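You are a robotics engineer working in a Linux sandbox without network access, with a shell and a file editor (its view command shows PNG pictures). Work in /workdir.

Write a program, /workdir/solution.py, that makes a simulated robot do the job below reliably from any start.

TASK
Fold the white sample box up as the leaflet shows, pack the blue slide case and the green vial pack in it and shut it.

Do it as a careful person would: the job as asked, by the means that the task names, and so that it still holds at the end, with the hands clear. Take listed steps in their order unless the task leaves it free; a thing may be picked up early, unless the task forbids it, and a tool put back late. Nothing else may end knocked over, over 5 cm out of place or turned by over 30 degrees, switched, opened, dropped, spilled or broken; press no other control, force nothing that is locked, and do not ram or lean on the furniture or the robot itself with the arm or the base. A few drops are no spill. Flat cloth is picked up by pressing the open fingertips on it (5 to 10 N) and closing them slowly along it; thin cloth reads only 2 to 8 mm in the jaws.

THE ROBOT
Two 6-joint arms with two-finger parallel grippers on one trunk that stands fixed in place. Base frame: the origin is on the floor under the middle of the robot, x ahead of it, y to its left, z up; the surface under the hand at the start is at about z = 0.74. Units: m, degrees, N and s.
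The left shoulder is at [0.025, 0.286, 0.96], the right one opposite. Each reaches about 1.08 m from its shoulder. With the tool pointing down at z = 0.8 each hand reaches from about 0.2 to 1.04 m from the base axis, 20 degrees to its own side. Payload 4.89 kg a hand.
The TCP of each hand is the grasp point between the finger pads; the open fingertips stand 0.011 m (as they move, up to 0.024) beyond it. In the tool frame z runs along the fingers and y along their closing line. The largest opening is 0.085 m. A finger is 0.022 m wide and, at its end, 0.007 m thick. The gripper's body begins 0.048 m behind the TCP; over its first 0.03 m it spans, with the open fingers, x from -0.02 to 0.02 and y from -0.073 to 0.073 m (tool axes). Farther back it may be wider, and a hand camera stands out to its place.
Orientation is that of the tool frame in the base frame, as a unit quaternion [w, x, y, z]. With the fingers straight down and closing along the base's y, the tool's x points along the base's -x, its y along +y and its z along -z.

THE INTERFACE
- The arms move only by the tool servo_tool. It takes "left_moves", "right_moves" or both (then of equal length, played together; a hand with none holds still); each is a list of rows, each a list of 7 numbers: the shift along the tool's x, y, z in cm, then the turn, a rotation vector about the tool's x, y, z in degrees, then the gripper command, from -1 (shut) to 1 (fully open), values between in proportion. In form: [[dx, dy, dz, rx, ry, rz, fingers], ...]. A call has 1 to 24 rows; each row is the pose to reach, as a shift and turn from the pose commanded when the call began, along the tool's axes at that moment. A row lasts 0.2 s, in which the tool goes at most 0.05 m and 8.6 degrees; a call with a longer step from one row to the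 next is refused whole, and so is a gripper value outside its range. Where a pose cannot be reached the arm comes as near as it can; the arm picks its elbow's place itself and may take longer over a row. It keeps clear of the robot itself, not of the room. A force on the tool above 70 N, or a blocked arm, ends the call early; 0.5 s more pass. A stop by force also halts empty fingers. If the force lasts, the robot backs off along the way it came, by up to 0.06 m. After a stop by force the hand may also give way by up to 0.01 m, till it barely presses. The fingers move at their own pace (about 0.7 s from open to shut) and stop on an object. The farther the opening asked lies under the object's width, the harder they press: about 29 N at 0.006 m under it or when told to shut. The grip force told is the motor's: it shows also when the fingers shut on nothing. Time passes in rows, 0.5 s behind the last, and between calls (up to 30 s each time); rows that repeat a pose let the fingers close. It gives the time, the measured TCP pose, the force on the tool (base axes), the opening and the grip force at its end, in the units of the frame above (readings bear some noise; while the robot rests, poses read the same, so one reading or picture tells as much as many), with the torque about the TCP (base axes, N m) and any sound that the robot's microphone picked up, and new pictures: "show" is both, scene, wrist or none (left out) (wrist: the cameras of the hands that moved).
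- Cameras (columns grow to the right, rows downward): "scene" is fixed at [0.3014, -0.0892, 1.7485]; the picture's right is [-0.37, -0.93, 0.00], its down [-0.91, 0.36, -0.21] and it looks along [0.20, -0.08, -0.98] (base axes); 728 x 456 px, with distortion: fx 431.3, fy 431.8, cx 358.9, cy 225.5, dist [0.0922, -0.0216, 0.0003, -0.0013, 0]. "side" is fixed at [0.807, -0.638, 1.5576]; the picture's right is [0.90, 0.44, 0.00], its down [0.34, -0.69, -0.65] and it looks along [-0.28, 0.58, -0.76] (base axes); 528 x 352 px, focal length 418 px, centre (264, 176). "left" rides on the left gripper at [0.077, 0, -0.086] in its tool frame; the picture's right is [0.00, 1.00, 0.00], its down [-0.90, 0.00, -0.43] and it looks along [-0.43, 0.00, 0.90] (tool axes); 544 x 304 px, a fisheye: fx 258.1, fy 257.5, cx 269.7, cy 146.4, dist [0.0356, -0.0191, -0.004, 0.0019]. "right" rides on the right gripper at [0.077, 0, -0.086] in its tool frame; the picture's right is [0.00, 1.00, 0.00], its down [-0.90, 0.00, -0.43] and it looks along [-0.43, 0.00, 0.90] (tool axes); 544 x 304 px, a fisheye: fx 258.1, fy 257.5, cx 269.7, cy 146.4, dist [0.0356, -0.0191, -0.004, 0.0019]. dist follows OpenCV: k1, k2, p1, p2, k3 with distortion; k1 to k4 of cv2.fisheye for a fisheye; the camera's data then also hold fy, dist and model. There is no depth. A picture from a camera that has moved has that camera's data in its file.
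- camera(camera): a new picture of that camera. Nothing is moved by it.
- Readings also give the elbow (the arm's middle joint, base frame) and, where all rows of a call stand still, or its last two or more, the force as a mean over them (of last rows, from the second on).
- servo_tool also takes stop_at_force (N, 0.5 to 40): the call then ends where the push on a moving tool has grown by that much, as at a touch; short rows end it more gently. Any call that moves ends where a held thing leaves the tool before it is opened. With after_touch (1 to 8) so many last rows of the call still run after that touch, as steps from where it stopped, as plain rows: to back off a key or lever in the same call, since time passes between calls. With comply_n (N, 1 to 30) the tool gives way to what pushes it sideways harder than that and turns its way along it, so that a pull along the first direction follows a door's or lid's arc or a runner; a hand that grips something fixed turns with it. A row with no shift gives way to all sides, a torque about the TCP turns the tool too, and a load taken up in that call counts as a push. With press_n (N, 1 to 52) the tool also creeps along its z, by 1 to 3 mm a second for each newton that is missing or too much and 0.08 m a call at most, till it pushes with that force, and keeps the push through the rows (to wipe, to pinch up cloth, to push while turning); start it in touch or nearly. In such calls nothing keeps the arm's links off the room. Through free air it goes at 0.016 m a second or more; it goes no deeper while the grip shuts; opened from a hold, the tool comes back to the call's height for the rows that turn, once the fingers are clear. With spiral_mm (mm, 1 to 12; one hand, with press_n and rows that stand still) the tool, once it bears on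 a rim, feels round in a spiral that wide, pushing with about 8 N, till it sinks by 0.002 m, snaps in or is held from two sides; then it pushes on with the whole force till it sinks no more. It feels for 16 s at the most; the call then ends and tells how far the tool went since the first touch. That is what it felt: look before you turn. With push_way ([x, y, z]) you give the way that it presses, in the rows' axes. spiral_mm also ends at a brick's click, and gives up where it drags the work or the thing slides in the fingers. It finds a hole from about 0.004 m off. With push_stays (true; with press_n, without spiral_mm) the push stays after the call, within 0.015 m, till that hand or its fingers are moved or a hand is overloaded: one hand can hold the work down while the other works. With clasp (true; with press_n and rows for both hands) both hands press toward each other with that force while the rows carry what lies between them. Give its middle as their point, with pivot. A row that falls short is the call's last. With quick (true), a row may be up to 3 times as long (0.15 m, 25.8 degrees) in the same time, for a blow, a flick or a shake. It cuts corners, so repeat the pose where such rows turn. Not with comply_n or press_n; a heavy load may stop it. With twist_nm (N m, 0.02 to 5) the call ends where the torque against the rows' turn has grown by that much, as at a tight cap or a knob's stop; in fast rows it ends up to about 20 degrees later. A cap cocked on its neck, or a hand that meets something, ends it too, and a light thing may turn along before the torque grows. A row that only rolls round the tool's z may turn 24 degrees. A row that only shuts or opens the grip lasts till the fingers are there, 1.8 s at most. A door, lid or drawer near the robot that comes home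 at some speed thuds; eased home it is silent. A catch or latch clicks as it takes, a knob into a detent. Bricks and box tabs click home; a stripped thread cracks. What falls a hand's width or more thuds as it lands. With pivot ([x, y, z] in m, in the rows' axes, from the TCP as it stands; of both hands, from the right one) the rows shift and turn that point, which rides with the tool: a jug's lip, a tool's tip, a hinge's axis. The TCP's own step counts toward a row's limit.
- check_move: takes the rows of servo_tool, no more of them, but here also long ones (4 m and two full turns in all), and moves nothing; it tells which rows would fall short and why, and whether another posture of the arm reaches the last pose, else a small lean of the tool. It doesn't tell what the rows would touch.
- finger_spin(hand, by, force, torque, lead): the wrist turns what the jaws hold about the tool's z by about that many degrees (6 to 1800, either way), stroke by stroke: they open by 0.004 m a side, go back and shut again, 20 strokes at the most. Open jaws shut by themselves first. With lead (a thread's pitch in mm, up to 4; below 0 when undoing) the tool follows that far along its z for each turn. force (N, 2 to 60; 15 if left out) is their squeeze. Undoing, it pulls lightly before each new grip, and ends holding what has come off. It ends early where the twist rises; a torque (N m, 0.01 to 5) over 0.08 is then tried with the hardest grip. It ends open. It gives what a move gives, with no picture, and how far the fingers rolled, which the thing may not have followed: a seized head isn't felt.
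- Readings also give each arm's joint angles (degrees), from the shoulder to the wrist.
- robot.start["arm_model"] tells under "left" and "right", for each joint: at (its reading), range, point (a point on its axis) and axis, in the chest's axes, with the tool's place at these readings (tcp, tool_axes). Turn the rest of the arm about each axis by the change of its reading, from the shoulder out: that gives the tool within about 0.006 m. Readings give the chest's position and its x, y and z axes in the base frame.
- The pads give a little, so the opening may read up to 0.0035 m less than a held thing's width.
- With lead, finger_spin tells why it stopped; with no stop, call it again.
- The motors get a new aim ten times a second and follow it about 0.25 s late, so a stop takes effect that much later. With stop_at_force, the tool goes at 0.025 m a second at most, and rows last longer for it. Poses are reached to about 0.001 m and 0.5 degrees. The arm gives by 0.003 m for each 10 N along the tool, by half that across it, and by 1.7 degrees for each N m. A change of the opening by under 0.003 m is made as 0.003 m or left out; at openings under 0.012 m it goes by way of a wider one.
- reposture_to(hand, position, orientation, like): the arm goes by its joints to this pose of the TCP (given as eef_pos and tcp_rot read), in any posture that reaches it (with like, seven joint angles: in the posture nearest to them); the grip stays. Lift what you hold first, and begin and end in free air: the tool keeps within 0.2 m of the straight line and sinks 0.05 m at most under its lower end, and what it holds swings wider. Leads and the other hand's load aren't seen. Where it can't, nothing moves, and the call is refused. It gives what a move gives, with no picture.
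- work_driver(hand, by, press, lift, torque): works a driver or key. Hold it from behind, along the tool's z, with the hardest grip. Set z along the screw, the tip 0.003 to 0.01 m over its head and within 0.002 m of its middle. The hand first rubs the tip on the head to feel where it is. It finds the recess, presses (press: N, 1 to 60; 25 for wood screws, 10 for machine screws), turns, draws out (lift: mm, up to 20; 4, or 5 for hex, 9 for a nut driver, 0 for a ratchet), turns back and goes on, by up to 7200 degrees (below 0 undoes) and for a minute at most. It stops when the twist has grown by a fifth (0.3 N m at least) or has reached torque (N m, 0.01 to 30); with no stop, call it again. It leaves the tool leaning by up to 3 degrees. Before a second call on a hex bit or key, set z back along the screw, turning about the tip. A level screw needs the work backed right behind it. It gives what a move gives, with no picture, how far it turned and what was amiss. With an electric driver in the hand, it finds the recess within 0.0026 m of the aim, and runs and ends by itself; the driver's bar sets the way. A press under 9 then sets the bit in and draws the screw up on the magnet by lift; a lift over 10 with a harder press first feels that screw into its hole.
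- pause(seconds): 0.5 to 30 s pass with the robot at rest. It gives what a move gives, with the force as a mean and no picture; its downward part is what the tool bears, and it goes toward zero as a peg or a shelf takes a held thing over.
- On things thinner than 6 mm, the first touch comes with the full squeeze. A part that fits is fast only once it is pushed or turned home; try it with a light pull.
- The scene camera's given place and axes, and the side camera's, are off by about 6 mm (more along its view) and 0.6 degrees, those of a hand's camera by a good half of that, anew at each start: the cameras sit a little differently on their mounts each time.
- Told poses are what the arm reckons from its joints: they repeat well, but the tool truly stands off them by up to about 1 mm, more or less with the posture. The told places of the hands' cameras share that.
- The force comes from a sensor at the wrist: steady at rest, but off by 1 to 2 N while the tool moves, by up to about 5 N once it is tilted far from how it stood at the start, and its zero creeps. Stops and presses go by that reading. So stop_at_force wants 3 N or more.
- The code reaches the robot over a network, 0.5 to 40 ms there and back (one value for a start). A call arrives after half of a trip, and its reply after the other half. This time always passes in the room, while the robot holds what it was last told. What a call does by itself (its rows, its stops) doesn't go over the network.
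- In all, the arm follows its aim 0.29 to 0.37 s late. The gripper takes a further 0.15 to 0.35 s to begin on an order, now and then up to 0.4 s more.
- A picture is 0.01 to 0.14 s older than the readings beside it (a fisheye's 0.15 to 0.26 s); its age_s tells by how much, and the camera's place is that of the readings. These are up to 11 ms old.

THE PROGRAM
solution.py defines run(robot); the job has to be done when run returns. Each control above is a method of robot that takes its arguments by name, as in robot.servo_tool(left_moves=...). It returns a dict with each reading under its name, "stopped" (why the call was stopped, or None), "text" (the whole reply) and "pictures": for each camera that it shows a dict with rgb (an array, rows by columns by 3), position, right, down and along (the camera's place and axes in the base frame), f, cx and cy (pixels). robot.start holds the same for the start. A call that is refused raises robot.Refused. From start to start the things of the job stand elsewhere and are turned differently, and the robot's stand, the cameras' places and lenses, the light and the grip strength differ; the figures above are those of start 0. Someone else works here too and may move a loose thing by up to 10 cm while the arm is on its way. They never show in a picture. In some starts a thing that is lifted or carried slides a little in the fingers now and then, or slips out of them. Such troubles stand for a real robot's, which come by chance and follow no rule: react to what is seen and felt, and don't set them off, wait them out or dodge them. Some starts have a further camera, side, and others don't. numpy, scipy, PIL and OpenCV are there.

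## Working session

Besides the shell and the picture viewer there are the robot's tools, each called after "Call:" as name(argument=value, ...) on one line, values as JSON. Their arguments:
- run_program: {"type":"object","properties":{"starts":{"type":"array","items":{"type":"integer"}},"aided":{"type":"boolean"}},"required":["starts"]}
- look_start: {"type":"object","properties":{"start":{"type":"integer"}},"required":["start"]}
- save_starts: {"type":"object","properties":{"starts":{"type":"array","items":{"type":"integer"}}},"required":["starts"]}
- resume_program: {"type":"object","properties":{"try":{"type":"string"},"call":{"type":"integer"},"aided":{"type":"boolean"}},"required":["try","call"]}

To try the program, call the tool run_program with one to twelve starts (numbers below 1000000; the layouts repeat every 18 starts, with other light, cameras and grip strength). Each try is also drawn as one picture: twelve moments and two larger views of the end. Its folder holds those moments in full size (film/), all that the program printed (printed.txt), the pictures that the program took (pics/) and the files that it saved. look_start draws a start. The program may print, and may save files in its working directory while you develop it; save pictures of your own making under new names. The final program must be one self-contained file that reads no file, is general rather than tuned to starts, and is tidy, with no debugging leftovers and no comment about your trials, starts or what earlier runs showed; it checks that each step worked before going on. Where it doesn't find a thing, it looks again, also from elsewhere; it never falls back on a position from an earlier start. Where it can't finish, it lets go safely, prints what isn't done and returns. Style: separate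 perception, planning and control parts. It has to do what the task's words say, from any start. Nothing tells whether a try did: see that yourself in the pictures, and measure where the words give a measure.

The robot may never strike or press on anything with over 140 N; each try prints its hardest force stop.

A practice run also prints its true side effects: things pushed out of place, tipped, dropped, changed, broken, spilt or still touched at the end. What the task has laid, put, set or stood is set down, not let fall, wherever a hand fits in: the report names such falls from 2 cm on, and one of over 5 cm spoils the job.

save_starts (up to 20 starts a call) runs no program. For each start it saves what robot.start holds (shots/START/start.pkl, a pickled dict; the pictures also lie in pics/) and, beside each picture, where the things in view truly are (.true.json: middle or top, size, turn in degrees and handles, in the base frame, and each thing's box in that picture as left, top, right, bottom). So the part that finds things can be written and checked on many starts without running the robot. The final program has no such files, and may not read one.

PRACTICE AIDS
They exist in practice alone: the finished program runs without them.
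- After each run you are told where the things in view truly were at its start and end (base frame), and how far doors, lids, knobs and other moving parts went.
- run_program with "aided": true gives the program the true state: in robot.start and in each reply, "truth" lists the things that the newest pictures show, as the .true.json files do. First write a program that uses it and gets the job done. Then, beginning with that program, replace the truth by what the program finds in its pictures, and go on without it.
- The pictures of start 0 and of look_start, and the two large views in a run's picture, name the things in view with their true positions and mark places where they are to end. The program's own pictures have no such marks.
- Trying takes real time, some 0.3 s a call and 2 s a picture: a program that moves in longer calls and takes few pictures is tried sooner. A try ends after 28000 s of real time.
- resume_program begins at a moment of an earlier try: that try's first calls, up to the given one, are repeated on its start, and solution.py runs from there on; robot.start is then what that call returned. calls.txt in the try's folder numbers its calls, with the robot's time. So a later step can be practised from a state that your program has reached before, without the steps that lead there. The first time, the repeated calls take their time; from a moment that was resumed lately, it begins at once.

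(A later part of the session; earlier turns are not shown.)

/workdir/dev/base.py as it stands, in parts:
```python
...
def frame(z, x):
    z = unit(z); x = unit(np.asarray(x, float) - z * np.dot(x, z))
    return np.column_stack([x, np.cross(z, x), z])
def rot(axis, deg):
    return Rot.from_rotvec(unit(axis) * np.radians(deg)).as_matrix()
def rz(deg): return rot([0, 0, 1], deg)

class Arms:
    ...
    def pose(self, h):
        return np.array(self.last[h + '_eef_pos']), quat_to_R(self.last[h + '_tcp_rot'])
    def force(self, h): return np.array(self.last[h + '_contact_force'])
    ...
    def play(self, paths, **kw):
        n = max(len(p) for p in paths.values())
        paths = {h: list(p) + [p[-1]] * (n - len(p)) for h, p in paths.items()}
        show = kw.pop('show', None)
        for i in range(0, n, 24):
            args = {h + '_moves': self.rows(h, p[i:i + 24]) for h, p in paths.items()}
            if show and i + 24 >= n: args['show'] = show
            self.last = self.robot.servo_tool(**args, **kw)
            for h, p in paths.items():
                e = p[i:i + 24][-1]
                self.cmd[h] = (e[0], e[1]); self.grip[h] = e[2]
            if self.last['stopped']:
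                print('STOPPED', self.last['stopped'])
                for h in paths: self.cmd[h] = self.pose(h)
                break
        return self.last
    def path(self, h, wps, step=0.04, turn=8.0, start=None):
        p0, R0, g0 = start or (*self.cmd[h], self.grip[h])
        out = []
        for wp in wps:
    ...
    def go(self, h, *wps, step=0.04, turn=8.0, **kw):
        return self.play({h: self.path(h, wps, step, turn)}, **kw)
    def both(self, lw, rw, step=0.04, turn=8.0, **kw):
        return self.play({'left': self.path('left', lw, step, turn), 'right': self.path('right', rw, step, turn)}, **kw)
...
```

Call:
run_program(starts=[0], aided=true)

```text
start 0: the program ran to its end; ended at 20 s after 10 calls; force stops 0; side effects: none; picture: runs/002_start0/film.png
truly, at the start (base frame, m): white sample box middle [0.448, -0.075, 0.741], turned -95.0 degrees; blue slide case middle [0.475, 0.128, 0.749], turned 173.0 degrees; white sample box inside top [0.45, -0.075, 0.743], turned -95.0 degrees; green vial pack middle [0.47, -0.372, 0.749], turned -134.0 degrees; white sample box right back ear middle [0.533, -0.189, 0.741], turned to 0.0 degrees (shut 90.0, open 0.0); white sample box right side middle [0.438, -0.18, 0.741], turned to -0.0 degrees (shut 90.0, open 0.0); white sample box right lid wing middle [0.628, -0.187, 0.741], turned to 0.0 degrees (shut 90.0, open 0.0); white sample box left back ear middle [0.553, 0.021, 0.741], turned to 0.0 degrees (shut 90.0, open 0.0); white sample box left lid wing middle [0.646, 0.002, 0.741], turned to 0.0 degrees (shut 90.0, open 0.0); white sample box left side middle [0.458, 0.031, 0.741], turned to -0.0 degrees (shut 90.0, open 0.0); white sample box right front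 ear middle [0.341, -0.171, 0.741], turned to -0.0 degrees (shut 90.0, open 0.0); white sample box lid middle [0.634, -0.092, 0.741], turned to -0.0 degrees (shut 90.0, open 0.0); white sample box back wall middle [0.544, -0.084, 0.741], turned to -0.0 degrees (shut 90.0, open 0.0); box leaflet middle [0.916, -0.014, 0.873], turned -80.0 degrees; white sample box lid flap middle [0.719, -0.1, 0.741], turned to 0.0 degrees (shut 90.0, open 0.0); white sample box left front ear middle [0.361, 0.04, 0.741], turned to -0.0 degrees (shut 90.0, open 0.0)
truly, at the end (base frame, m): white sample box middle [0.448, -0.075, 0.741], turned -95.0 degrees; blue slide case middle [0.475, 0.128, 0.749], turned 173.0 degrees; white sample box inside top [0.45, -0.075, 0.743], turned -95.0 degrees; green vial pack middle [0.47, -0.372, 0.749], turned -134.0 degrees; white sample box left side middle [0.458, 0.031, 0.741], turned to -0.0 degrees (shut 90.0, open 0.0); white sample box left front ear middle [0.361, 0.04, 0.741], turned to -0.0 degrees (shut 90.0, open 0.0); white sample box left back ear middle [0.553, 0.021, 0.741], turned to 0.0 degrees (shut 90.0, open 0.0); white sample box front wall middle [0.353, -0.066, 0.741], turned to -0.0 degrees (shut 90.0, open 0.0); white sample box wall top middle [0.326, -0.063, 0.741], turned to -0.0 degrees (shut 90.0, open 0.0); white sample box inner wall middle [0.299, -0.061, 0.741], turned to -0.0 degrees (shut 90.0, open 0.0); white sample box back wall middle [0.544, -0.084, 0.741], turned to -0.0 degrees (shut 90.0, open 0.0); white sample box right side middle [0.438, -0.18, 0.741], turned to -0.0 degrees (shut 90.0, open 0.0); white sample box left lid wing middle [0.646, 0.002, 0.741], turned to 0.0 degrees (shut 90.0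, open 0.0); white sample box right front ear middle [0.341, -0.171, 0.741], turned to -0.0 degrees (shut 90.0, open 0.0); white sample box lid middle [0.634, -0.092, 0.741], turned to -0.0 degrees (shut 90.0, open 0.0); white sample box right back ear middle [0.533, -0.189, 0.741], turned to 0.0 degrees (shut 90.0, open 0.0)
truly, parts that move: white sample box right back ear turns from 90 (shut) to 0 (open) degrees: 0 at the start, 0 to 0 on the way, 0 at the end; white sample box right side turns from 90 (shut) to 0 (open) degrees: -0 at the start, -0 to -0 on the way, -0 at the end; white sample box right lid wing turns from 90 (shut) to 0 (open) degrees: 0 at the start, 0 to 0 on the way, 0 at the end; white sample box left back ear turns from 90 (shut) to 0 (open) degrees: 0 at the start, 0 to 0 on the way, 0 at the end; white sample box left lid wing turns from 90 (shut) to 0 (open) degrees: 0 at the start, 0 to 0 on the way, 0 at the end; white sample box left side turns from 90 (shut) to 0 (open) degrees: -0 at the start, -0 to -0 on the way, -0 at the end; white sample box right front ear turns from 90 (shut) to 0 (open) degrees: -0 at the start, -0 to -0 on the way, -0 at the end; white sample box lid turns from 90 (shut) to 0 (open) degrees: -0 at the start, -0 to -0 on the way, -0 at the end
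 sample box left side', 'centre': [0.458, 0.031, 0.741], 'moves': 'turns', 'axis': [1.0, -0.09, 0.0], 'pivot': [0.456, 0.007, 0.741], 'now': -0.0, 'shut_open': [90.0, 0.0]}, {'name': 'white sample box left front ear', 'centre': [0.361, 0.04, 0.741], 'handles': [[0.338, 0.032, 0.741]], 'moves': 'turns', 'axis': [0.09, 1.0, 0.0], 'pivot': [0.39, 0.038, 0.741], 'now': -0.0, 'shut_open': [90.0, 0.0]}, {'name': 'white sample box left back ear', 'centre': [0.553, 0.021, 0.741], 'handles': [[0.572, 0.01, 0.741]], 'moves': 'turns', 'axis': [-0.09, -1.0, 0.0], 'pivot': [0.526, 0.025, 0.741], 'now': 0.0, 'shut_open': [90.0, 0.0]}, {'name': 'white sample box front wall', 'centre': [0.353, -0.066, 0.741], 'moves': 'turns', 'axis': [0.09, 1.0, 0.0], 'pivot': [0.377, -0.068, 0.741], 'now': -0.0, 'shut_open': [90.0, 0.0]}, {'name': 'white sample box wall top', 'centre': [0.326, -0.063, 0.741], 'moves': 'turns', 'axis': [0.09, 1.0, 0.0], 'pivot': [0.329, -0.063, 0.741], 'now': -0.0, 'shut_open': [90.0, 0.0]}, {'name': 'white sample box inner wall', 'centre': [0.299, -0.061, 0.741], 'handles': [[0.283, -0.059, 0.741]], 'moves': 'turns', 'axis': [0.09, 1.0, 0.0], 'pivot': [0.322, -0.063, 0.741], 'now': -0.0, 'shut_open': [90.0, 0.0]}, {'name': 'white sample box back wall', 'centre': [0.544, -0.084, 0.741], 'moves': 'turns', 'axis': [-0.09, -1.0, 0.0], 'pivot': [0.52, -0.081, 0.741], 'now': -0.0, 'shut_open': [90.0, 0.0]}, {'name': 'white sample box right side', 'centre': [0.438, -0.18, 0.741], 'moves': 'turns', 'axis': [-1.0, 0.09, 0.0], 'pivot': [0.441, -0.156, 0.741], 'now': -0.0, 'shut_open': [90.0, 0.0]}, {'name': 'white sample box left lid wing', 'centre': [0.646, 0.002, 0.741], 'handles': [[0.658, 0.015, 0.741]], 'moves': 'turns', 'axis': [1.0, -0.09, 0.0], 'pivot': [0.641, -0.015,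 0.741], 'now': 0.0, 'shut_open': [90.0, 0.0]}, {'name': 'white sample box right front ear', 'centre': [0.341, -0.171, 0.741], 'handles': [[0.319, -0.164, 0.741]], 'moves': 'turns', 'axis': [0.09, 1.0, 0.0], 'pivot': [0.37, -0.174, 0.741], 'now': -0.0, 'shut_open': [90.0, 0.0]}, {'name': 'white sample box lid', 'centre': [0.634, -0.092, 0.741], 'moves': 'turns', 'axis': [-0.09, -1.0, 0.0], 'pivot': [0.567, -0.086, 0.741], 'now': -0.0, 'shut_open': [90.0, 0.0]}, {'name': 'white sample box right back ear', 'centre': [0.533, -0.189, 0.741], 'handles': [[0.554, -0.186, 0.741]], 'moves': 'turns', 'axis': [-0.09, -1.0, 0.0], 'pivot': [0.506, -0.187, 0.741], 'now': 0.0, 'shut_open': [90.0, 0.0]}]}
```

```bash
cd /workdir; ls -R runs/002_start0; cat runs/002_start0/calls.txt; cut -c1-400 runs/002_start0/printed.txt | tail -50; python3 -c "
import cv2,numpy as np,glob
f=sorted(glob.glob('runs/002_start0/pics/*left.png'))
print(f)
ims=[cv2.resize(cv2.imread(x),None,fx=1.6,fy=1.6,interpolation=cv2.INTER_CUBIC) for x in f if '000_' not in x]
r=[cv2.rotate(i,cv2.ROTATE_180) for i in ims[:4]]
cv2.imwrite('dev/a.png',np.vstack([np.hstack(r[:2]),np.hstack([r[3],r[2]])]))
cv2.imwrite('dev/b.png',np.vstack([np.hstack(ims[4:6]),np.hstack(ims[6:8])]))
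"
```

```text
runs/002_start0:
calls.txt
film
film.png
pics
printed.txt
solution.py

runs/002_start0/film:
00_0s.png
01_0s.png
02_6s.png
03_6s.png
04_11s.png
05_11s.png
06_18s.png
07_18s.png
08_20s.png
09_20s.png
10_20s.png
11_20s.png

runs/002_start0/pics:
000_left.json
000_left.png
000_right.json
000_right.png
000_scene.json
000_scene.png
000_side.json
000_side.png
002_left.json
002_left.png
003_left.json
003_left.png
004_left.json
004_left.png
006_left.json
006_left.png
009_left.json
009_left.png
010_left.json
010_left.png
011_left.json
011_left.png
013_left.json
013_left.png
013_scene.json
013_scene.png
1 1.3 s servo_tool
2 3.5 s servo_tool
3 4.8 s servo_tool
4 6.1 s servo_tool
5 8.6 s servo_tool
6 11.4 s servo_tool
7 14.0 s servo_tool
8 16.2 s servo_tool
9 17.7 s servo_tool
10 19.7 s servo_tool
right_gripper_force: 0.1
right_joint angles: [-24.4, -16.0, 0.0, 117.3, 101.3, 90.0, -24.4]
right_elbow: [-0.0437, -0.365, 1.3678]
left joints allow a turn about the tool's z of: [200.0, -140.0]
chest position: [-0.0, -0.0, 0.9602]
chest axes: [[1.0, 0.0001, 0.0001], [-0.0001, 1.0, 0.0], [-0.0001, 0.0, 1.0]]
[0.843442   0.07474873 0.93358575]
time: 8.6
left_eef_pos: [0.8232, 0.19, 0.9322]
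left_tcp_rot: [0.17, -0.086, 0.982, 0.015]
left_contact_force: [0.5, -2.0, -1.1]
left_torque: [0.27, 0.04, 0.17]
left_width: 0.0851
left_gripper_force: 0.1
left_joint angles: [9.0, 38.2, 0.0, 76.8, 133.7, 96.3, 18.0]
left_elbow: [0.3192, 0.3718, 1.2941]
right_eef_pos: [0.4496, -0.4497, 1.0499]
right_tcp_rot: [0.0, 0.0, 1.0, 0.0]
right_contact_force: [0.0, -0.2, -0.3]
right_torque: [0.03, 0.0, 0.0]
right_width: 0.0851
right_gripper_force: 0.0
right_joint angles: [-24.4, -16.1, 0.0, 117.3, 101.3, 90.0, -24.5]
right_elbow: [-0.0437, -0.365, 1.3678]
left joints allow a turn about the tool's z of: [190.0, -150.0]
chest position: [0.0001, -0.0, 0.9602]
chest axes: [[1.0, 0.0, 0.0], [0.0, 1.0, 0.0], [0.0, 0.0, 1.0]]
time: 19.7
left_eef_pos: [0.4289, 0.0362, 0.8986]
left_tcp_rot: [0.001, 0.0, 1.0, 0.0]
left_contact_force: [0.2, -0.2, -0.6]
left_mean force: [-0.1, -0.16, -0.41]
left_torque: [0.02, 0.02, 0.02]
left_width: 0.0
left_gripper_force: 22.4
left_joint angles: [31.6, 13.6, 0.0, 112.9, 126.5, 90.1, 31.6]
left_elbow: [0.1409, 0.3621, 1.3731]
right_eef_pos: [0.4497, -0.4499, 1.0499]
right_tcp_rot: [0.0, -0.001, 1.0, 0.0]
right_contact_force: [-0.3, 0.0, 0.1]
right_mean force: [-0.21, 0.02, 0.26]
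right_torque: [0.01, -0.03, 0.02]
right_width: 0.0851
right_gripper_force: 0.1
right_joint angles: [-24.4, -16.0, 0.0, 117.3, 101.3, 90.0, -24.5]
right_elbow: [-0.0437, -0.365, 1.3678]
left joints allow a turn about the tool's z of: [200.0, -140.0]
chest position: [0.0001, -0.0, 0.9602]
chest axes: [[1.0, 0.0, 0.0], [0.0, 1.0, 0.0], [0.0, 0.0, 1.0]]
{'stopped': None, 'time': 19.7, 'left_eef_pos': [0.4289, 0.0362, 0.8986], 'left_tcp_rot': [0.001, 0.0, 1.0, 0.0], 'left_contact_force': [0.2, -0.2, -0.6], 'left_mean force': [-0.1, -0.16, -0.41], 'left_torque': [0.02, 0.02, 0.02], 'left_width': 0.0, 'left_gripper_force': 22.4, 'left_joint angles': [31.6, 13.6, 0.0, 112.9, 126.5, 90.1, 31.6], 'left_elbow': [0.1409, 0.3621, 1.3731], 'right_eef_pos':
['runs/002_start0/pics/000_left.png', 'runs/002_start0/pics/002_left.png', 'runs/002_start0/pics/003_left.png', 'runs/002_start0/pics/004_left.png', 'runs/002_start0/pics/006_left.png', 'runs/002_start0/pics/009_left.png', 'runs/002_start0/pics/010_left.png', 'runs/002_start0/pics/011_left.png', 'runs/002_start0/pics/013_left.png']
```

View /workdir/dev/a.png

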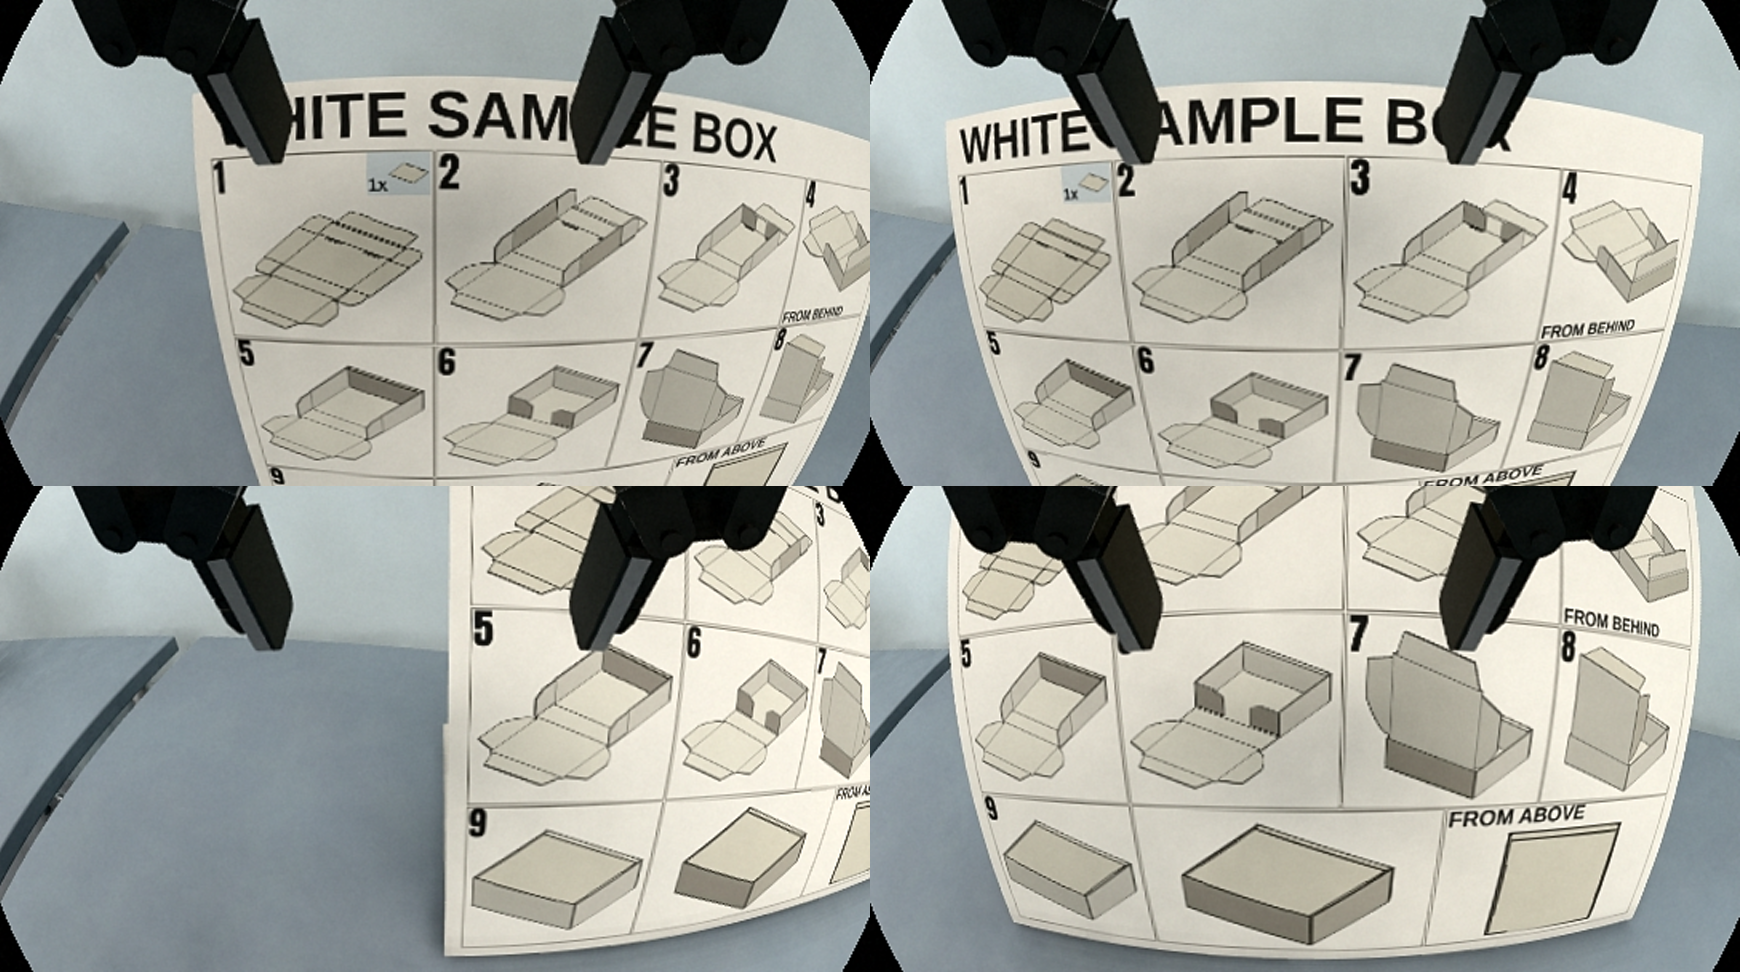

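View /workdir/dev/b.png

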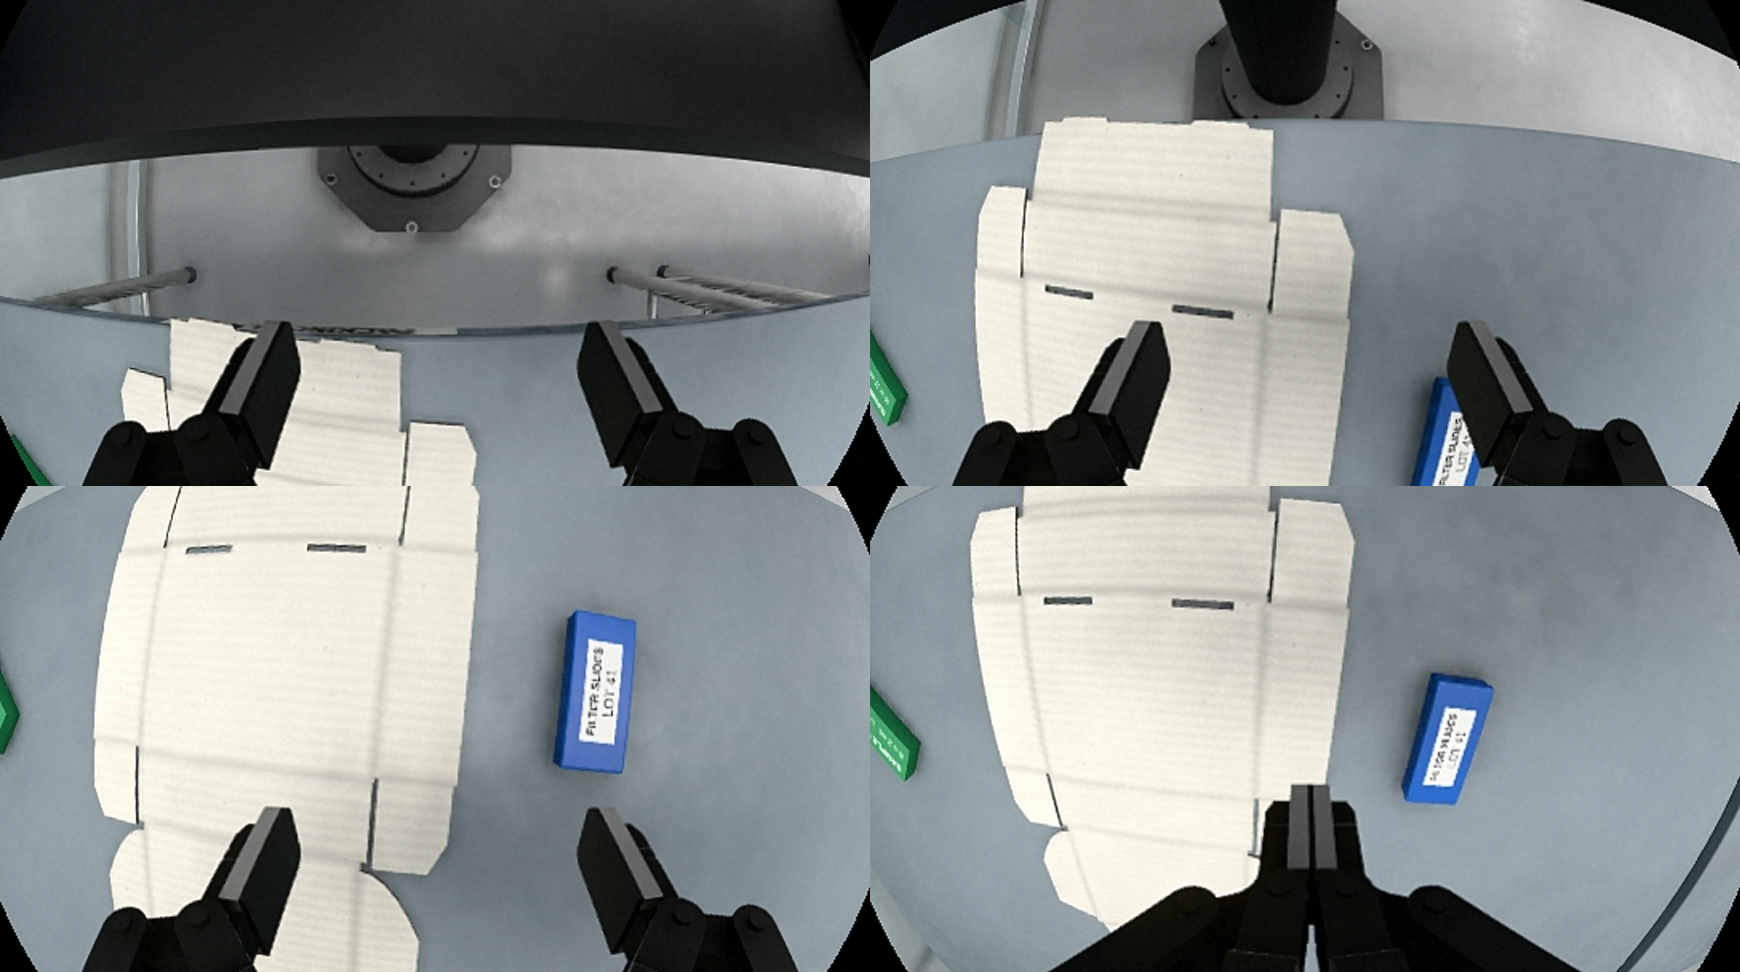

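```bash
cd /workdir; cat > dev/cam.py <<'EOF'
import numpy as np, cv2, json
def project(c, P):
    P = np.asarray(P, float) - np.asarray(c['position'])
    x, y, z = P @ np.asarray(c['right']), P @ np.asarray(c['down']), P @ np.asarray(c['along'])
    fx, fy = c['f'], c.get('fy', c['f'])
    if c.get('model') == 'fisheye':
        r = np.hypot(x, y); th = np.arctan2(r, z); k = c['dist']; t2 = th * th
        s = th * (1 + t2 * (k[0] + t2 * (k[1] + t2 * (k[2] + t2 * k[3])))) / np.maximum(r, 1e-9)
        a, b = x * s, y * s
    else:
        a, b = x / z, y / z
        if c.get('dist') is not None:
            k1, k2, p1, p2, k3 = c['dist']; r2 = a * a + b * b
            s = 1 + r2 * (k1 + r2 * (k2 + r2 * k3))
            a, b = a * s + 2 * p1 * a * b + p2 * (r2 + 2 * a * a), b * s + p1 * (r2 + 2 * b * b) + 2 * p2 * a * b
    return np.stack([c['cx'] + fx * a, c['cy'] + fy * b], -1)
def load(path):
    c = json.load(open(path + '.json')); c['rgb'] = cv2.imread(path + '.png')[..., ::-1].copy(); return c
def rectify(c, centre, yaw, ur, vr, res, z):
    u = np.arange(ur[0], ur[1], res); v = np.arange(vr[1], vr[0], -res)
    U, V = np.meshgrid(u, v); a = np.radians(yaw)
    P = np.stack([centre[0] + U * np.cos(a) - V * np.sin(a), centre[1] + U * np.sin(a) + V * np.cos(a), np.full_like(U, z)], -1)
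    px = project(c, P).astype(np.float32)
    return cv2.remap(c['rgb'], px[..., 0], px[..., 1], cv2.INTER_CUBIC)
EOF
cat > dev/r.py <<'EOF'
import sys; sys.path.insert(0,'dev')
from cam import *
import glob
acc=[]
for i in (0,2,8,9,10,14,16,17,13,4,3,1,12):
    T={t['name']:t for t in json.load(open(f'shots/{i}/pics/000_scene.true.json'))['things']}
    b=T['white sample box']; d=np.array(T['white sample box lid flap']['centre'])-b['centre']
    im=rectify(load(f'shots/{i}/pics/000_scene'),b['centre'],np.degrees(np.arctan2(d[1],d[0])),(-.2,.32),(-.15,.15),.0005,.743)
    g=cv2.cvtColor(im,cv2.COLOR_RGB2GRAY).astype(np.float32); g/=np.median(g[250:350,350:450])
    if acc:
        w=np.eye(2,3,dtype=np.float32)
        m=cv2.dilate((acc[0]>.85).astype(np.uint8),np.ones((21,21)))
        _,w=cv2.findTransformECC(cv2.GaussianBlur(np.clip(acc[0],.6,1),(0,0),3),cv2.GaussianBlur(np.clip(g,.6,1),(0,0),3),w,cv2.MOTION_EUCLIDEAN)
        print(i,w[:,2]); g=cv2.warpAffine(g,w,g.shape[::-1],flags=cv2.INTER_LINEAR|cv2.WARP_INVERSE_MAP)
    acc.append(g)
m=np.median(acc,0); m=(m+m[::-1])/2 if 0 else m
cv2.imwrite('dev/a.png',cv2.resize(np.clip(m*230,0,255).astype(np.uint8),None,fx=1.5,fy=1.5))
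EOF
python3 dev/r.py; pip list 2>/dev/null
```

```text
2 [ -3.8664918 -16.69799  ]
8 [ 21.76963 -17.07533]Traceback (most recent call last):
  File "/workdir/dev/r.py", line 7, in <module>
    b=T['white sample box']; d=np.array(T['white sample box lid flap']['centre'])-b['centre']
                                        ~^^^^^^^^^^^^^^^^^^^^^^^^^^^^^
KeyError: 'white sample box lid flap'
```

```bash
cd /workdir; python3 - <<'EOF'
s=open('dev/base.py').read()
s=s.replace("""                for h in paths: self.cmd[h] = self.pose(h)
                break
""","""                for h in paths: self.cmd[h] = self.pose(h)
                break
            for h in paths:
                if np.linalg.norm(self.pose(h)[0] - self.cmd[h][0]) > 0.015:
                    print('SHORT', h, self.pose(h)[0], self.cmd[h][0]); self.cmd[h] = self.pose(h)
""")
s+='''
def truth(r):
    return {t['name'].replace('white sample box', '').strip() or 'box': t for t in r.get('truth', [])}
def angles(r):
    return {n: t['now'] for n, t in truth(r).items() if 'now' in t and abs(t['now']) > 0.4}
def box_frame(r):
    T = truth(r); b = T['box']
    d = np.array(T['back wall']['pivot']) - T.get('front wall', T['box']).get('pivot', b['centre'])
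    if 'left side' in T and 'right side' in T:
        e = np.array(T['left side']['pivot']) - T['right side']['pivot']; d = d + np.array([e[1], -e[0], 0])
    return np.array([b['centre'][0], b['centre'][1], 0.74]), rz(np.degrees(np.arctan2(d[1], d[0])))
'''
open('dev/base.py','w').write(s)
EOF
cat > dev/e2.py <<'EOF'
def run(robot):
    A = Arms(robot)
    c, B = box_frame(robot.start)
    W = lambda u, v, z: c + B @ np.array([u, v, z]) / 1000
    TIP = 0.024
    def tcp(tip, R): return tip - R[:, 2] * TIP
    def rep(tag, h='left'):
        r = A.last
        p, R = A.pose(h)
        T = truth(r)
        print(tag, 'tip', np.round(B.T @ (p + R[:, 2] * TIP - c) * 1000, 1), 'F', np.round(B.T @ A.force(h), 1), 'Fr', A.force('right'), angles(r), T.get('box', {}).get('centre'), T.get('box', {}).get('tilt'))
    RR = B @ rot([1, 0, 0], 30) @ frame([0, 0, -1], [-1, 0, 0])
    RL = B @ frame([0, 0, -1], [-1, 0, 0])
    A.both([(tcp(W(0, 145, 100), RL), RL, -1), (tcp(W(0, 145, 10), RL),)], [(tcp(W(0, -20, 100), RR), RR, -1), (tcp(W(0, -20, 15), RR),)])
    rep('above'); rep('above', 'right')
    r = A.go('right', (tcp(W(0, -20, -5), RR),), step=0.002, stop_at_force=8); rep('press', 'right'); print(r['text'])
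    r = A.go('left', (tcp(W(0, 145, -8), RL),), step=0.002, stop_at_force=3); rep('touch')
    z0 = (A.pose('left')[0][2] - TIP - 0.74) * 1000
    for dz in (0.3, 0.6, 0.9, 1.2):
        r = A.go('left', (tcp(W(0, 145, z0 + dz), RL),), (None,), (None,)); rep('up')
    z0 += 1.0
    for v in (140, 138, 137, 136, 135, 134):
        r = A.go('left', (tcp(W(0, v, z0), RL),), (None,), (None,), show='wrist'); rep('in')
        if abs((B.T @ A.force('left'))[1]) > 3: break
    L = v - 81.4 - 7
    for th in (3, 6, 10, 20, 30, 45):
        r = A.go('left', (tcp(W(0, 81.4 + 7 + L * np.cos(np.radians(th)), z0 + L * np.sin(np.radians(th))), RL),), (None,), (None,), step=0.003, show='wrist'); rep('arc')
    A.go('left', (None,), show='both')
EOF
cat dev/base.py dev/e2.py > solution.py
```

```text
(no output)
```

Call:
run_program(starts=[0], aided=true)

```text
start 0: the program ran to its end; ended at 29 s after 20 calls; force stops 0; side effects: sp box is still touched; picture: runs/003_start0/film.png
truly, at the start (base frame, m): white sample box middle [0.448, -0.075, 0.741], turned -95.0 degrees; blue slide case middle [0.475, 0.128, 0.749], turned 173.0 degrees; white sample box inside top [0.45, -0.075, 0.743], turned -95.0 degrees; green vial pack middle [0.47, -0.372, 0.749], turned -134.0 degrees; white sample box right back ear middle [0.533, -0.189, 0.741], turned to 0.0 degrees (shut 90.0, open 0.0); white sample box right side middle [0.438, -0.18, 0.741], turned to -0.0 degrees (shut 90.0, open 0.0); white sample box right lid wing middle [0.628, -0.187, 0.741], turned to 0.0 degrees (shut 90.0, open 0.0); white sample box left back ear middle [0.553, 0.021, 0.741], turned to 0.0 degrees (shut 90.0, open 0.0); white sample box left lid wing middle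 [0.646, 0.002, 0.741], turned to 0.0 degrees (shut 90.0, open 0.0); white sample box left side middle [0.458, 0.031, 0.741], turned to -0.0 degrees (shut 90.0, open 0.0); white sample box right front ear middle [0.341, -0.171, 0.741], turned to -0.0 degrees (shut 90.0, open 0.0); white sample box lid middle [0.634, -0.092, 0.741], turned to -0.0 degrees (shut 90.0, open 0.0); white sample box back wall middle [0.544, -0.084, 0.741], turned to -0.0 degrees (shut 90.0, open 0.0); box leaflet middle [0.916, -0.014, 0.873], turned -80.0 degrees; white sample box lid flap middle [0.719, -0.1, 0.741], turned to 0.0 degrees (shut 90.0, open 0.0); white sample box left front ear middle [0.361, 0.04, 0.741], turned to -0.0 degrees (shut 90.0, open 0.0)
truly, at the end (base frame, m): white sample box middle [0.448, -0.075, 0.741], turned -95.0 degrees; blue slide case middle [0.475, 0.128, 0.749], turned 173.0 degrees; white sample box inside top [0.45, -0.075, 0.743], turned -95.0 degrees; green vial pack middle [0.47, -0.372, 0.749], turned -134.0 degrees; white sample box left side middle [0.458, 0.031, 0.741], turned to -0.0 degrees (shut 90.0, open 0.0); white sample box right side middle [0.438, -0.18, 0.742], turned to 0.0 degrees (shut 90.0, open 0.0); white sample box back wall middle [0.544, -0.084, 0.741], turned to 0.0 degrees (shut 90.0, open 0.0); white sample box front wall middle [0.353, -0.066, 0.741], turned to 0.0 degrees (shut 90.0, open 0.0); white sample box left back ear middle [0.553, 0.021, 0.742], turned to 0.0 degrees (shut 90.0, open 0.0); white sample box left front ear middle [0.361, 0.04, 0.742], turned to 0.0 degrees (shut 90.0, open 0.0); white sample box right back ear middle [0.533, -0.189, 0.742], turned to 0.0 degrees (shut 90.0, open 0.0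); white sample box right front ear middle [0.341, -0.171, 0.742], turned to -0.0 degrees (shut 90.0, open 0.0); white sample box wall top middle [0.326, -0.063, 0.742], turned to -0.0 degrees (shut 90.0, open 0.0); white sample box inner wall middle [0.299, -0.061, 0.742], turned to -0.0 degrees (shut 90.0, open 0.0); white sample box lid middle [0.634, -0.092, 0.741], turned to -0.0 degrees (shut 90.0, open 0.0); white sample box left lid wing middle [0.646, 0.002, 0.741], turned to -0.0 degrees (shut 90.0, open 0.0)
truly, parts that move: white sample box right back ear turns from 90 (shut) to 0 (open) degrees: 0 at the start, 0 to 0 on the way, 0 at the end; white sample box right side turns from 90 (shut) to 0 (open) degrees: -0 at the start, -0 to -0 on the way, 0 at the end; white sample box right lid wing turns from 90 (shut) to 0 (open) degrees: 0 at the start, 0 to 0 on the way, 0 at the end; white sample box left back ear turns from 90 (shut) to 0 (open) degrees: 0 at the start, 0 to 0 on the way, 0 at the end; white sample box left lid wing turns from 90 (shut) to 0 (open) degrees: 0 at the start, 0 to 0 on the way, -0 at the end; white sample box left side turns from 90 (shut) to 0 (open) degrees: -0 at the start, -0 to -0 on the way, -0 at the end; white sample box right front ear turns from 90 (shut) to 0 (open) degrees: -0 at the start, -0 to -0 on the way, -0 at the end; white sample box lid turns from 90 (shut) to 0 (open) degrees: -0 at the start, -0 to -0 on the way, -0 at the end
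0.0, 21.6]
left_elbow: [0.229, 0.3269, 1.3389]
right_eef_pos: [0.4462, -0.1072, 0.7658]
right_tcp_rot: [0.012, 0.045, 0.965, 0.259]
right_contact_force: [-0.8, -0.1, 1.7]
right_torque: [0.05, -0.13, -0.09]
right_width: 0.0
right_gripper_force: 23.3
right_joint angles: [8.6, 27.0, 0.0, 137.1, 172.0, 60.9, 15.9]
right_elbow: [0.25, -0.3839, 1.3391]
right joints allow a turn about the tool's z of: [160.0, -190.0]
chest position: [0.0001, -0.0, 0.9602]
chest axes: [[1.0, 0.0, 0.0], [0.0, 1.0, 0.0], [0.0, 0.0, 1.0]]
stopped in row 9 (right hand): the force on the tool changed by as much as was asked; the commanded pose now lies on the row's line, as far along as the tool got
STOPPED stopped in row 7 (left hand): the force on the tool changed by as much as was asked; the commanded pose now lies on the row's line, as far along as the tool got
touch tip [ -0.3 144.3  -0.5] F [ 0.3 -0.5  1. ] Fr [-1.   0.1  0.8] {} [0.448, -0.075, 0.741] 0
up tip [ -0.  145.5  -0.2] F [ 0.5 -0.7  0.3] Fr [-1.5  0.2  0.3] {} [0.448, -0.075, 0.741] 0
up tip [ -0.  145.5  -0.2] F [ 0.6 -0.4  0.3] Fr [-1.6  0.   0.2] {} [0.448, -0.075, 0.741] 0
up tip [1.000e-01 1.455e+02 1.000e+00] F [ 0.5 -0.5  0. ] Fr [-1.5  0.1  0.7] {} [0.448, -0.075, 0.741] 0
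up tip [ -0.  145.5   1. ] F [ 0.6 -0.4 -0.1] Fr [-1.4 -0.1  0.4] {} [0.448, -0.075, 0.741] 0
in tip [ -0.2 140.6   0.8] F [0.6 0.3 0.2] Fr [-1.5  0.   0.4] {} [0.448, -0.075, 0.741] 0
in tip [  0.4 138.3   1. ] F [0.2 0.2 0.3] Fr [-1.4  0.1  0.6] {} [0.448, -0.075, 0.741] 0
in tip [ -0.  137.5   0.8] F [-0.1  0.7  0.1] Fr [-1.2  0.3  0.3] {} [0.448, -0.075, 0.741] 0
in tip [ -0.3 136.7   0.7] F [ 0.2  0.2 -0.1] Fr [-1.3 -0.1  0.4] {} [0.448, -0.075, 0.741] 0
in tip [ -0.7 135.8   1. ] F [0.1 0.6 0.5] Fr [-1.3 -0.1  0.4] {} [0.448, -0.075, 0.741] 0
in tip [1.000e-01 1.348e+02 1.900e+00] F [-1.   1.2  2.6] Fr [-1.1 -0.3  0.3] {} [0.448, -0.075, 0.741] 0
arc tip [ -0.3 133.6   3.1] F [ 0.2 -0.1 -0.8] Fr [-1.1 -0.2  0.7] {} [0.448, -0.075, 0.741] 0
arc tip [ -0.4 133.9   5. ] F [ 1.3  0.2 -0.8] Fr [-1.3 -0.1  0.3] {} [0.448, -0.075, 0.741] 0
arc tip [ -0.2 133.7   8.5] F [ 0.6  0.4 -0.9] Fr [-1.4 -0.2  0.6] {} [0.448, -0.075, 0.741] 0
arc tip [-1.000e-01  1.317e+02  1.670e+01] F [-0.4 -0.1 -1. ] Fr [-1.1 -0.2  0.6] {} [0.448, -0.075, 0.741] 0
arc tip [-1.000e-01  1.282e+02  2.310e+01] F [ 0.8 -0.8 -1.1] Fr [-1.4 -0.1  0.5] {} [0.448, -0.075, 0.741] 0
arc tip [  0.3 121.2  32.8] F [-0.1 -0.4 -1.6] Fr [-1.3 -0.1  0.3] {} [0.448, -0.075, 0.741] 0
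```

View /workdir/dev/a.png

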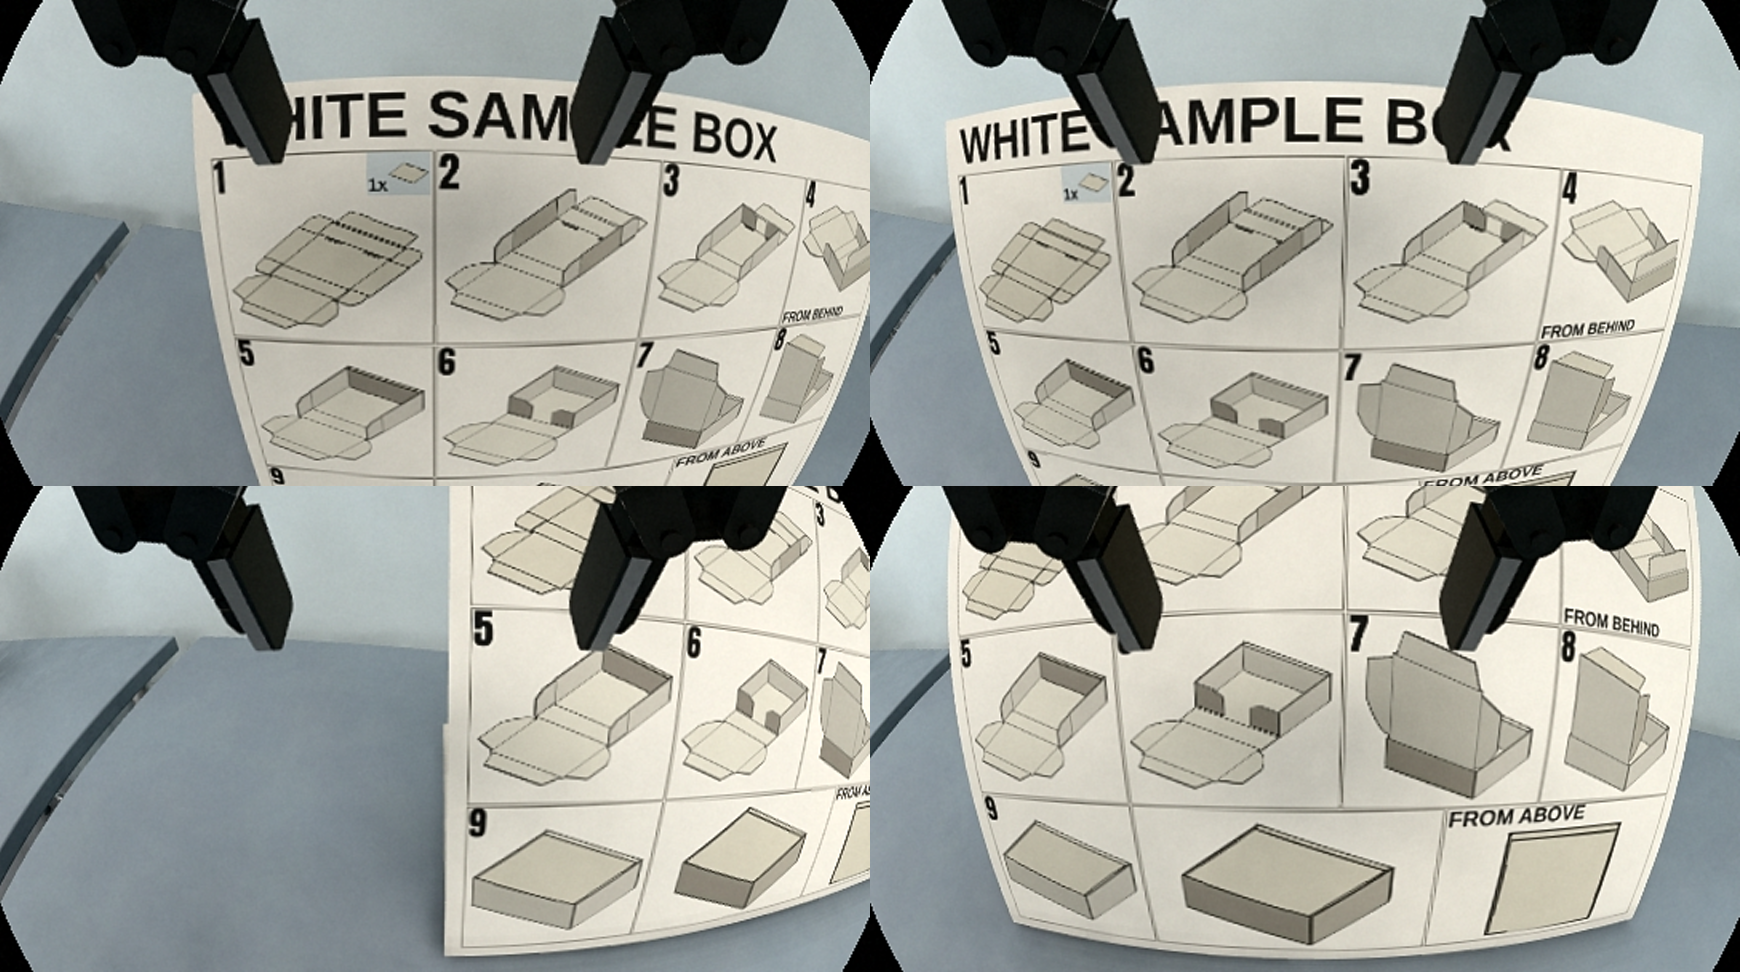

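```bash
cd /workdir; sed -i "s/white sample box lid flap/white sample box lid/" dev/r.py; python3 dev/r.py; pip list 2>/dev/null | tr -s ' ' | tr '\n' ';'; head -12 runs/003_start0/printed.txt | cut -c1-250
```

```text
2 [ -3.3081546 -17.365929 ]
8 [ 21.961637 -17.272291]
9 [-12.102693 -12.953554]
10 [ -3.8215892 -13.815307 ]
14 [-30.547642 -18.732044]
16 [-18.616175  11.388229]
17 [-22.638987   7.228232]
13 [-13.646619 -17.5841  ]
4 [  1.7821367 -49.612614 ]
3 [ -4.136831 -30.850409]
1 [20.95463  13.322816]
12 [-15.66768 -45.48543]
above tip [ -0.7 144.4   9.5] F [ 0.2 -0.6  0.2] Fr [-1.2  0.3 -0.2] {} [0.448, -0.075, 0.741] 0
above tip [  0.6 -19.8  14.7] F [-1.2  0.2 -0.2] Fr [-1.2  0.3 -0.2] {} [0.448, -0.075, 0.741] 0
STOPPED stopped in row 9 (right hand): the force on the tool changed by as much as was asked; the commanded pose now lies on the row's line, as far along as the tool got
press tip [  1.1 -20.2   5. ] F [-0.8 -0.2  1.7] Fr [-0.8 -0.1  1.7] {} [0.448, -0.075, 0.741] 0
time: 5.1
left_eef_pos: [0.4603, 0.069, 0.7735]
left_tcp_rot: [0.0, 0.044, 0.999, 0.0]
left_contact_force: [0.3, -0.6, -0.1]
left_torque: [0.08, 0.03, 0.02]
left_width: 0.0
left_gripper_force: 23.4
left_joint angles: [26.7, 27.0, 0.0, 118.4, 145.4, 90.0, 21.6]
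```

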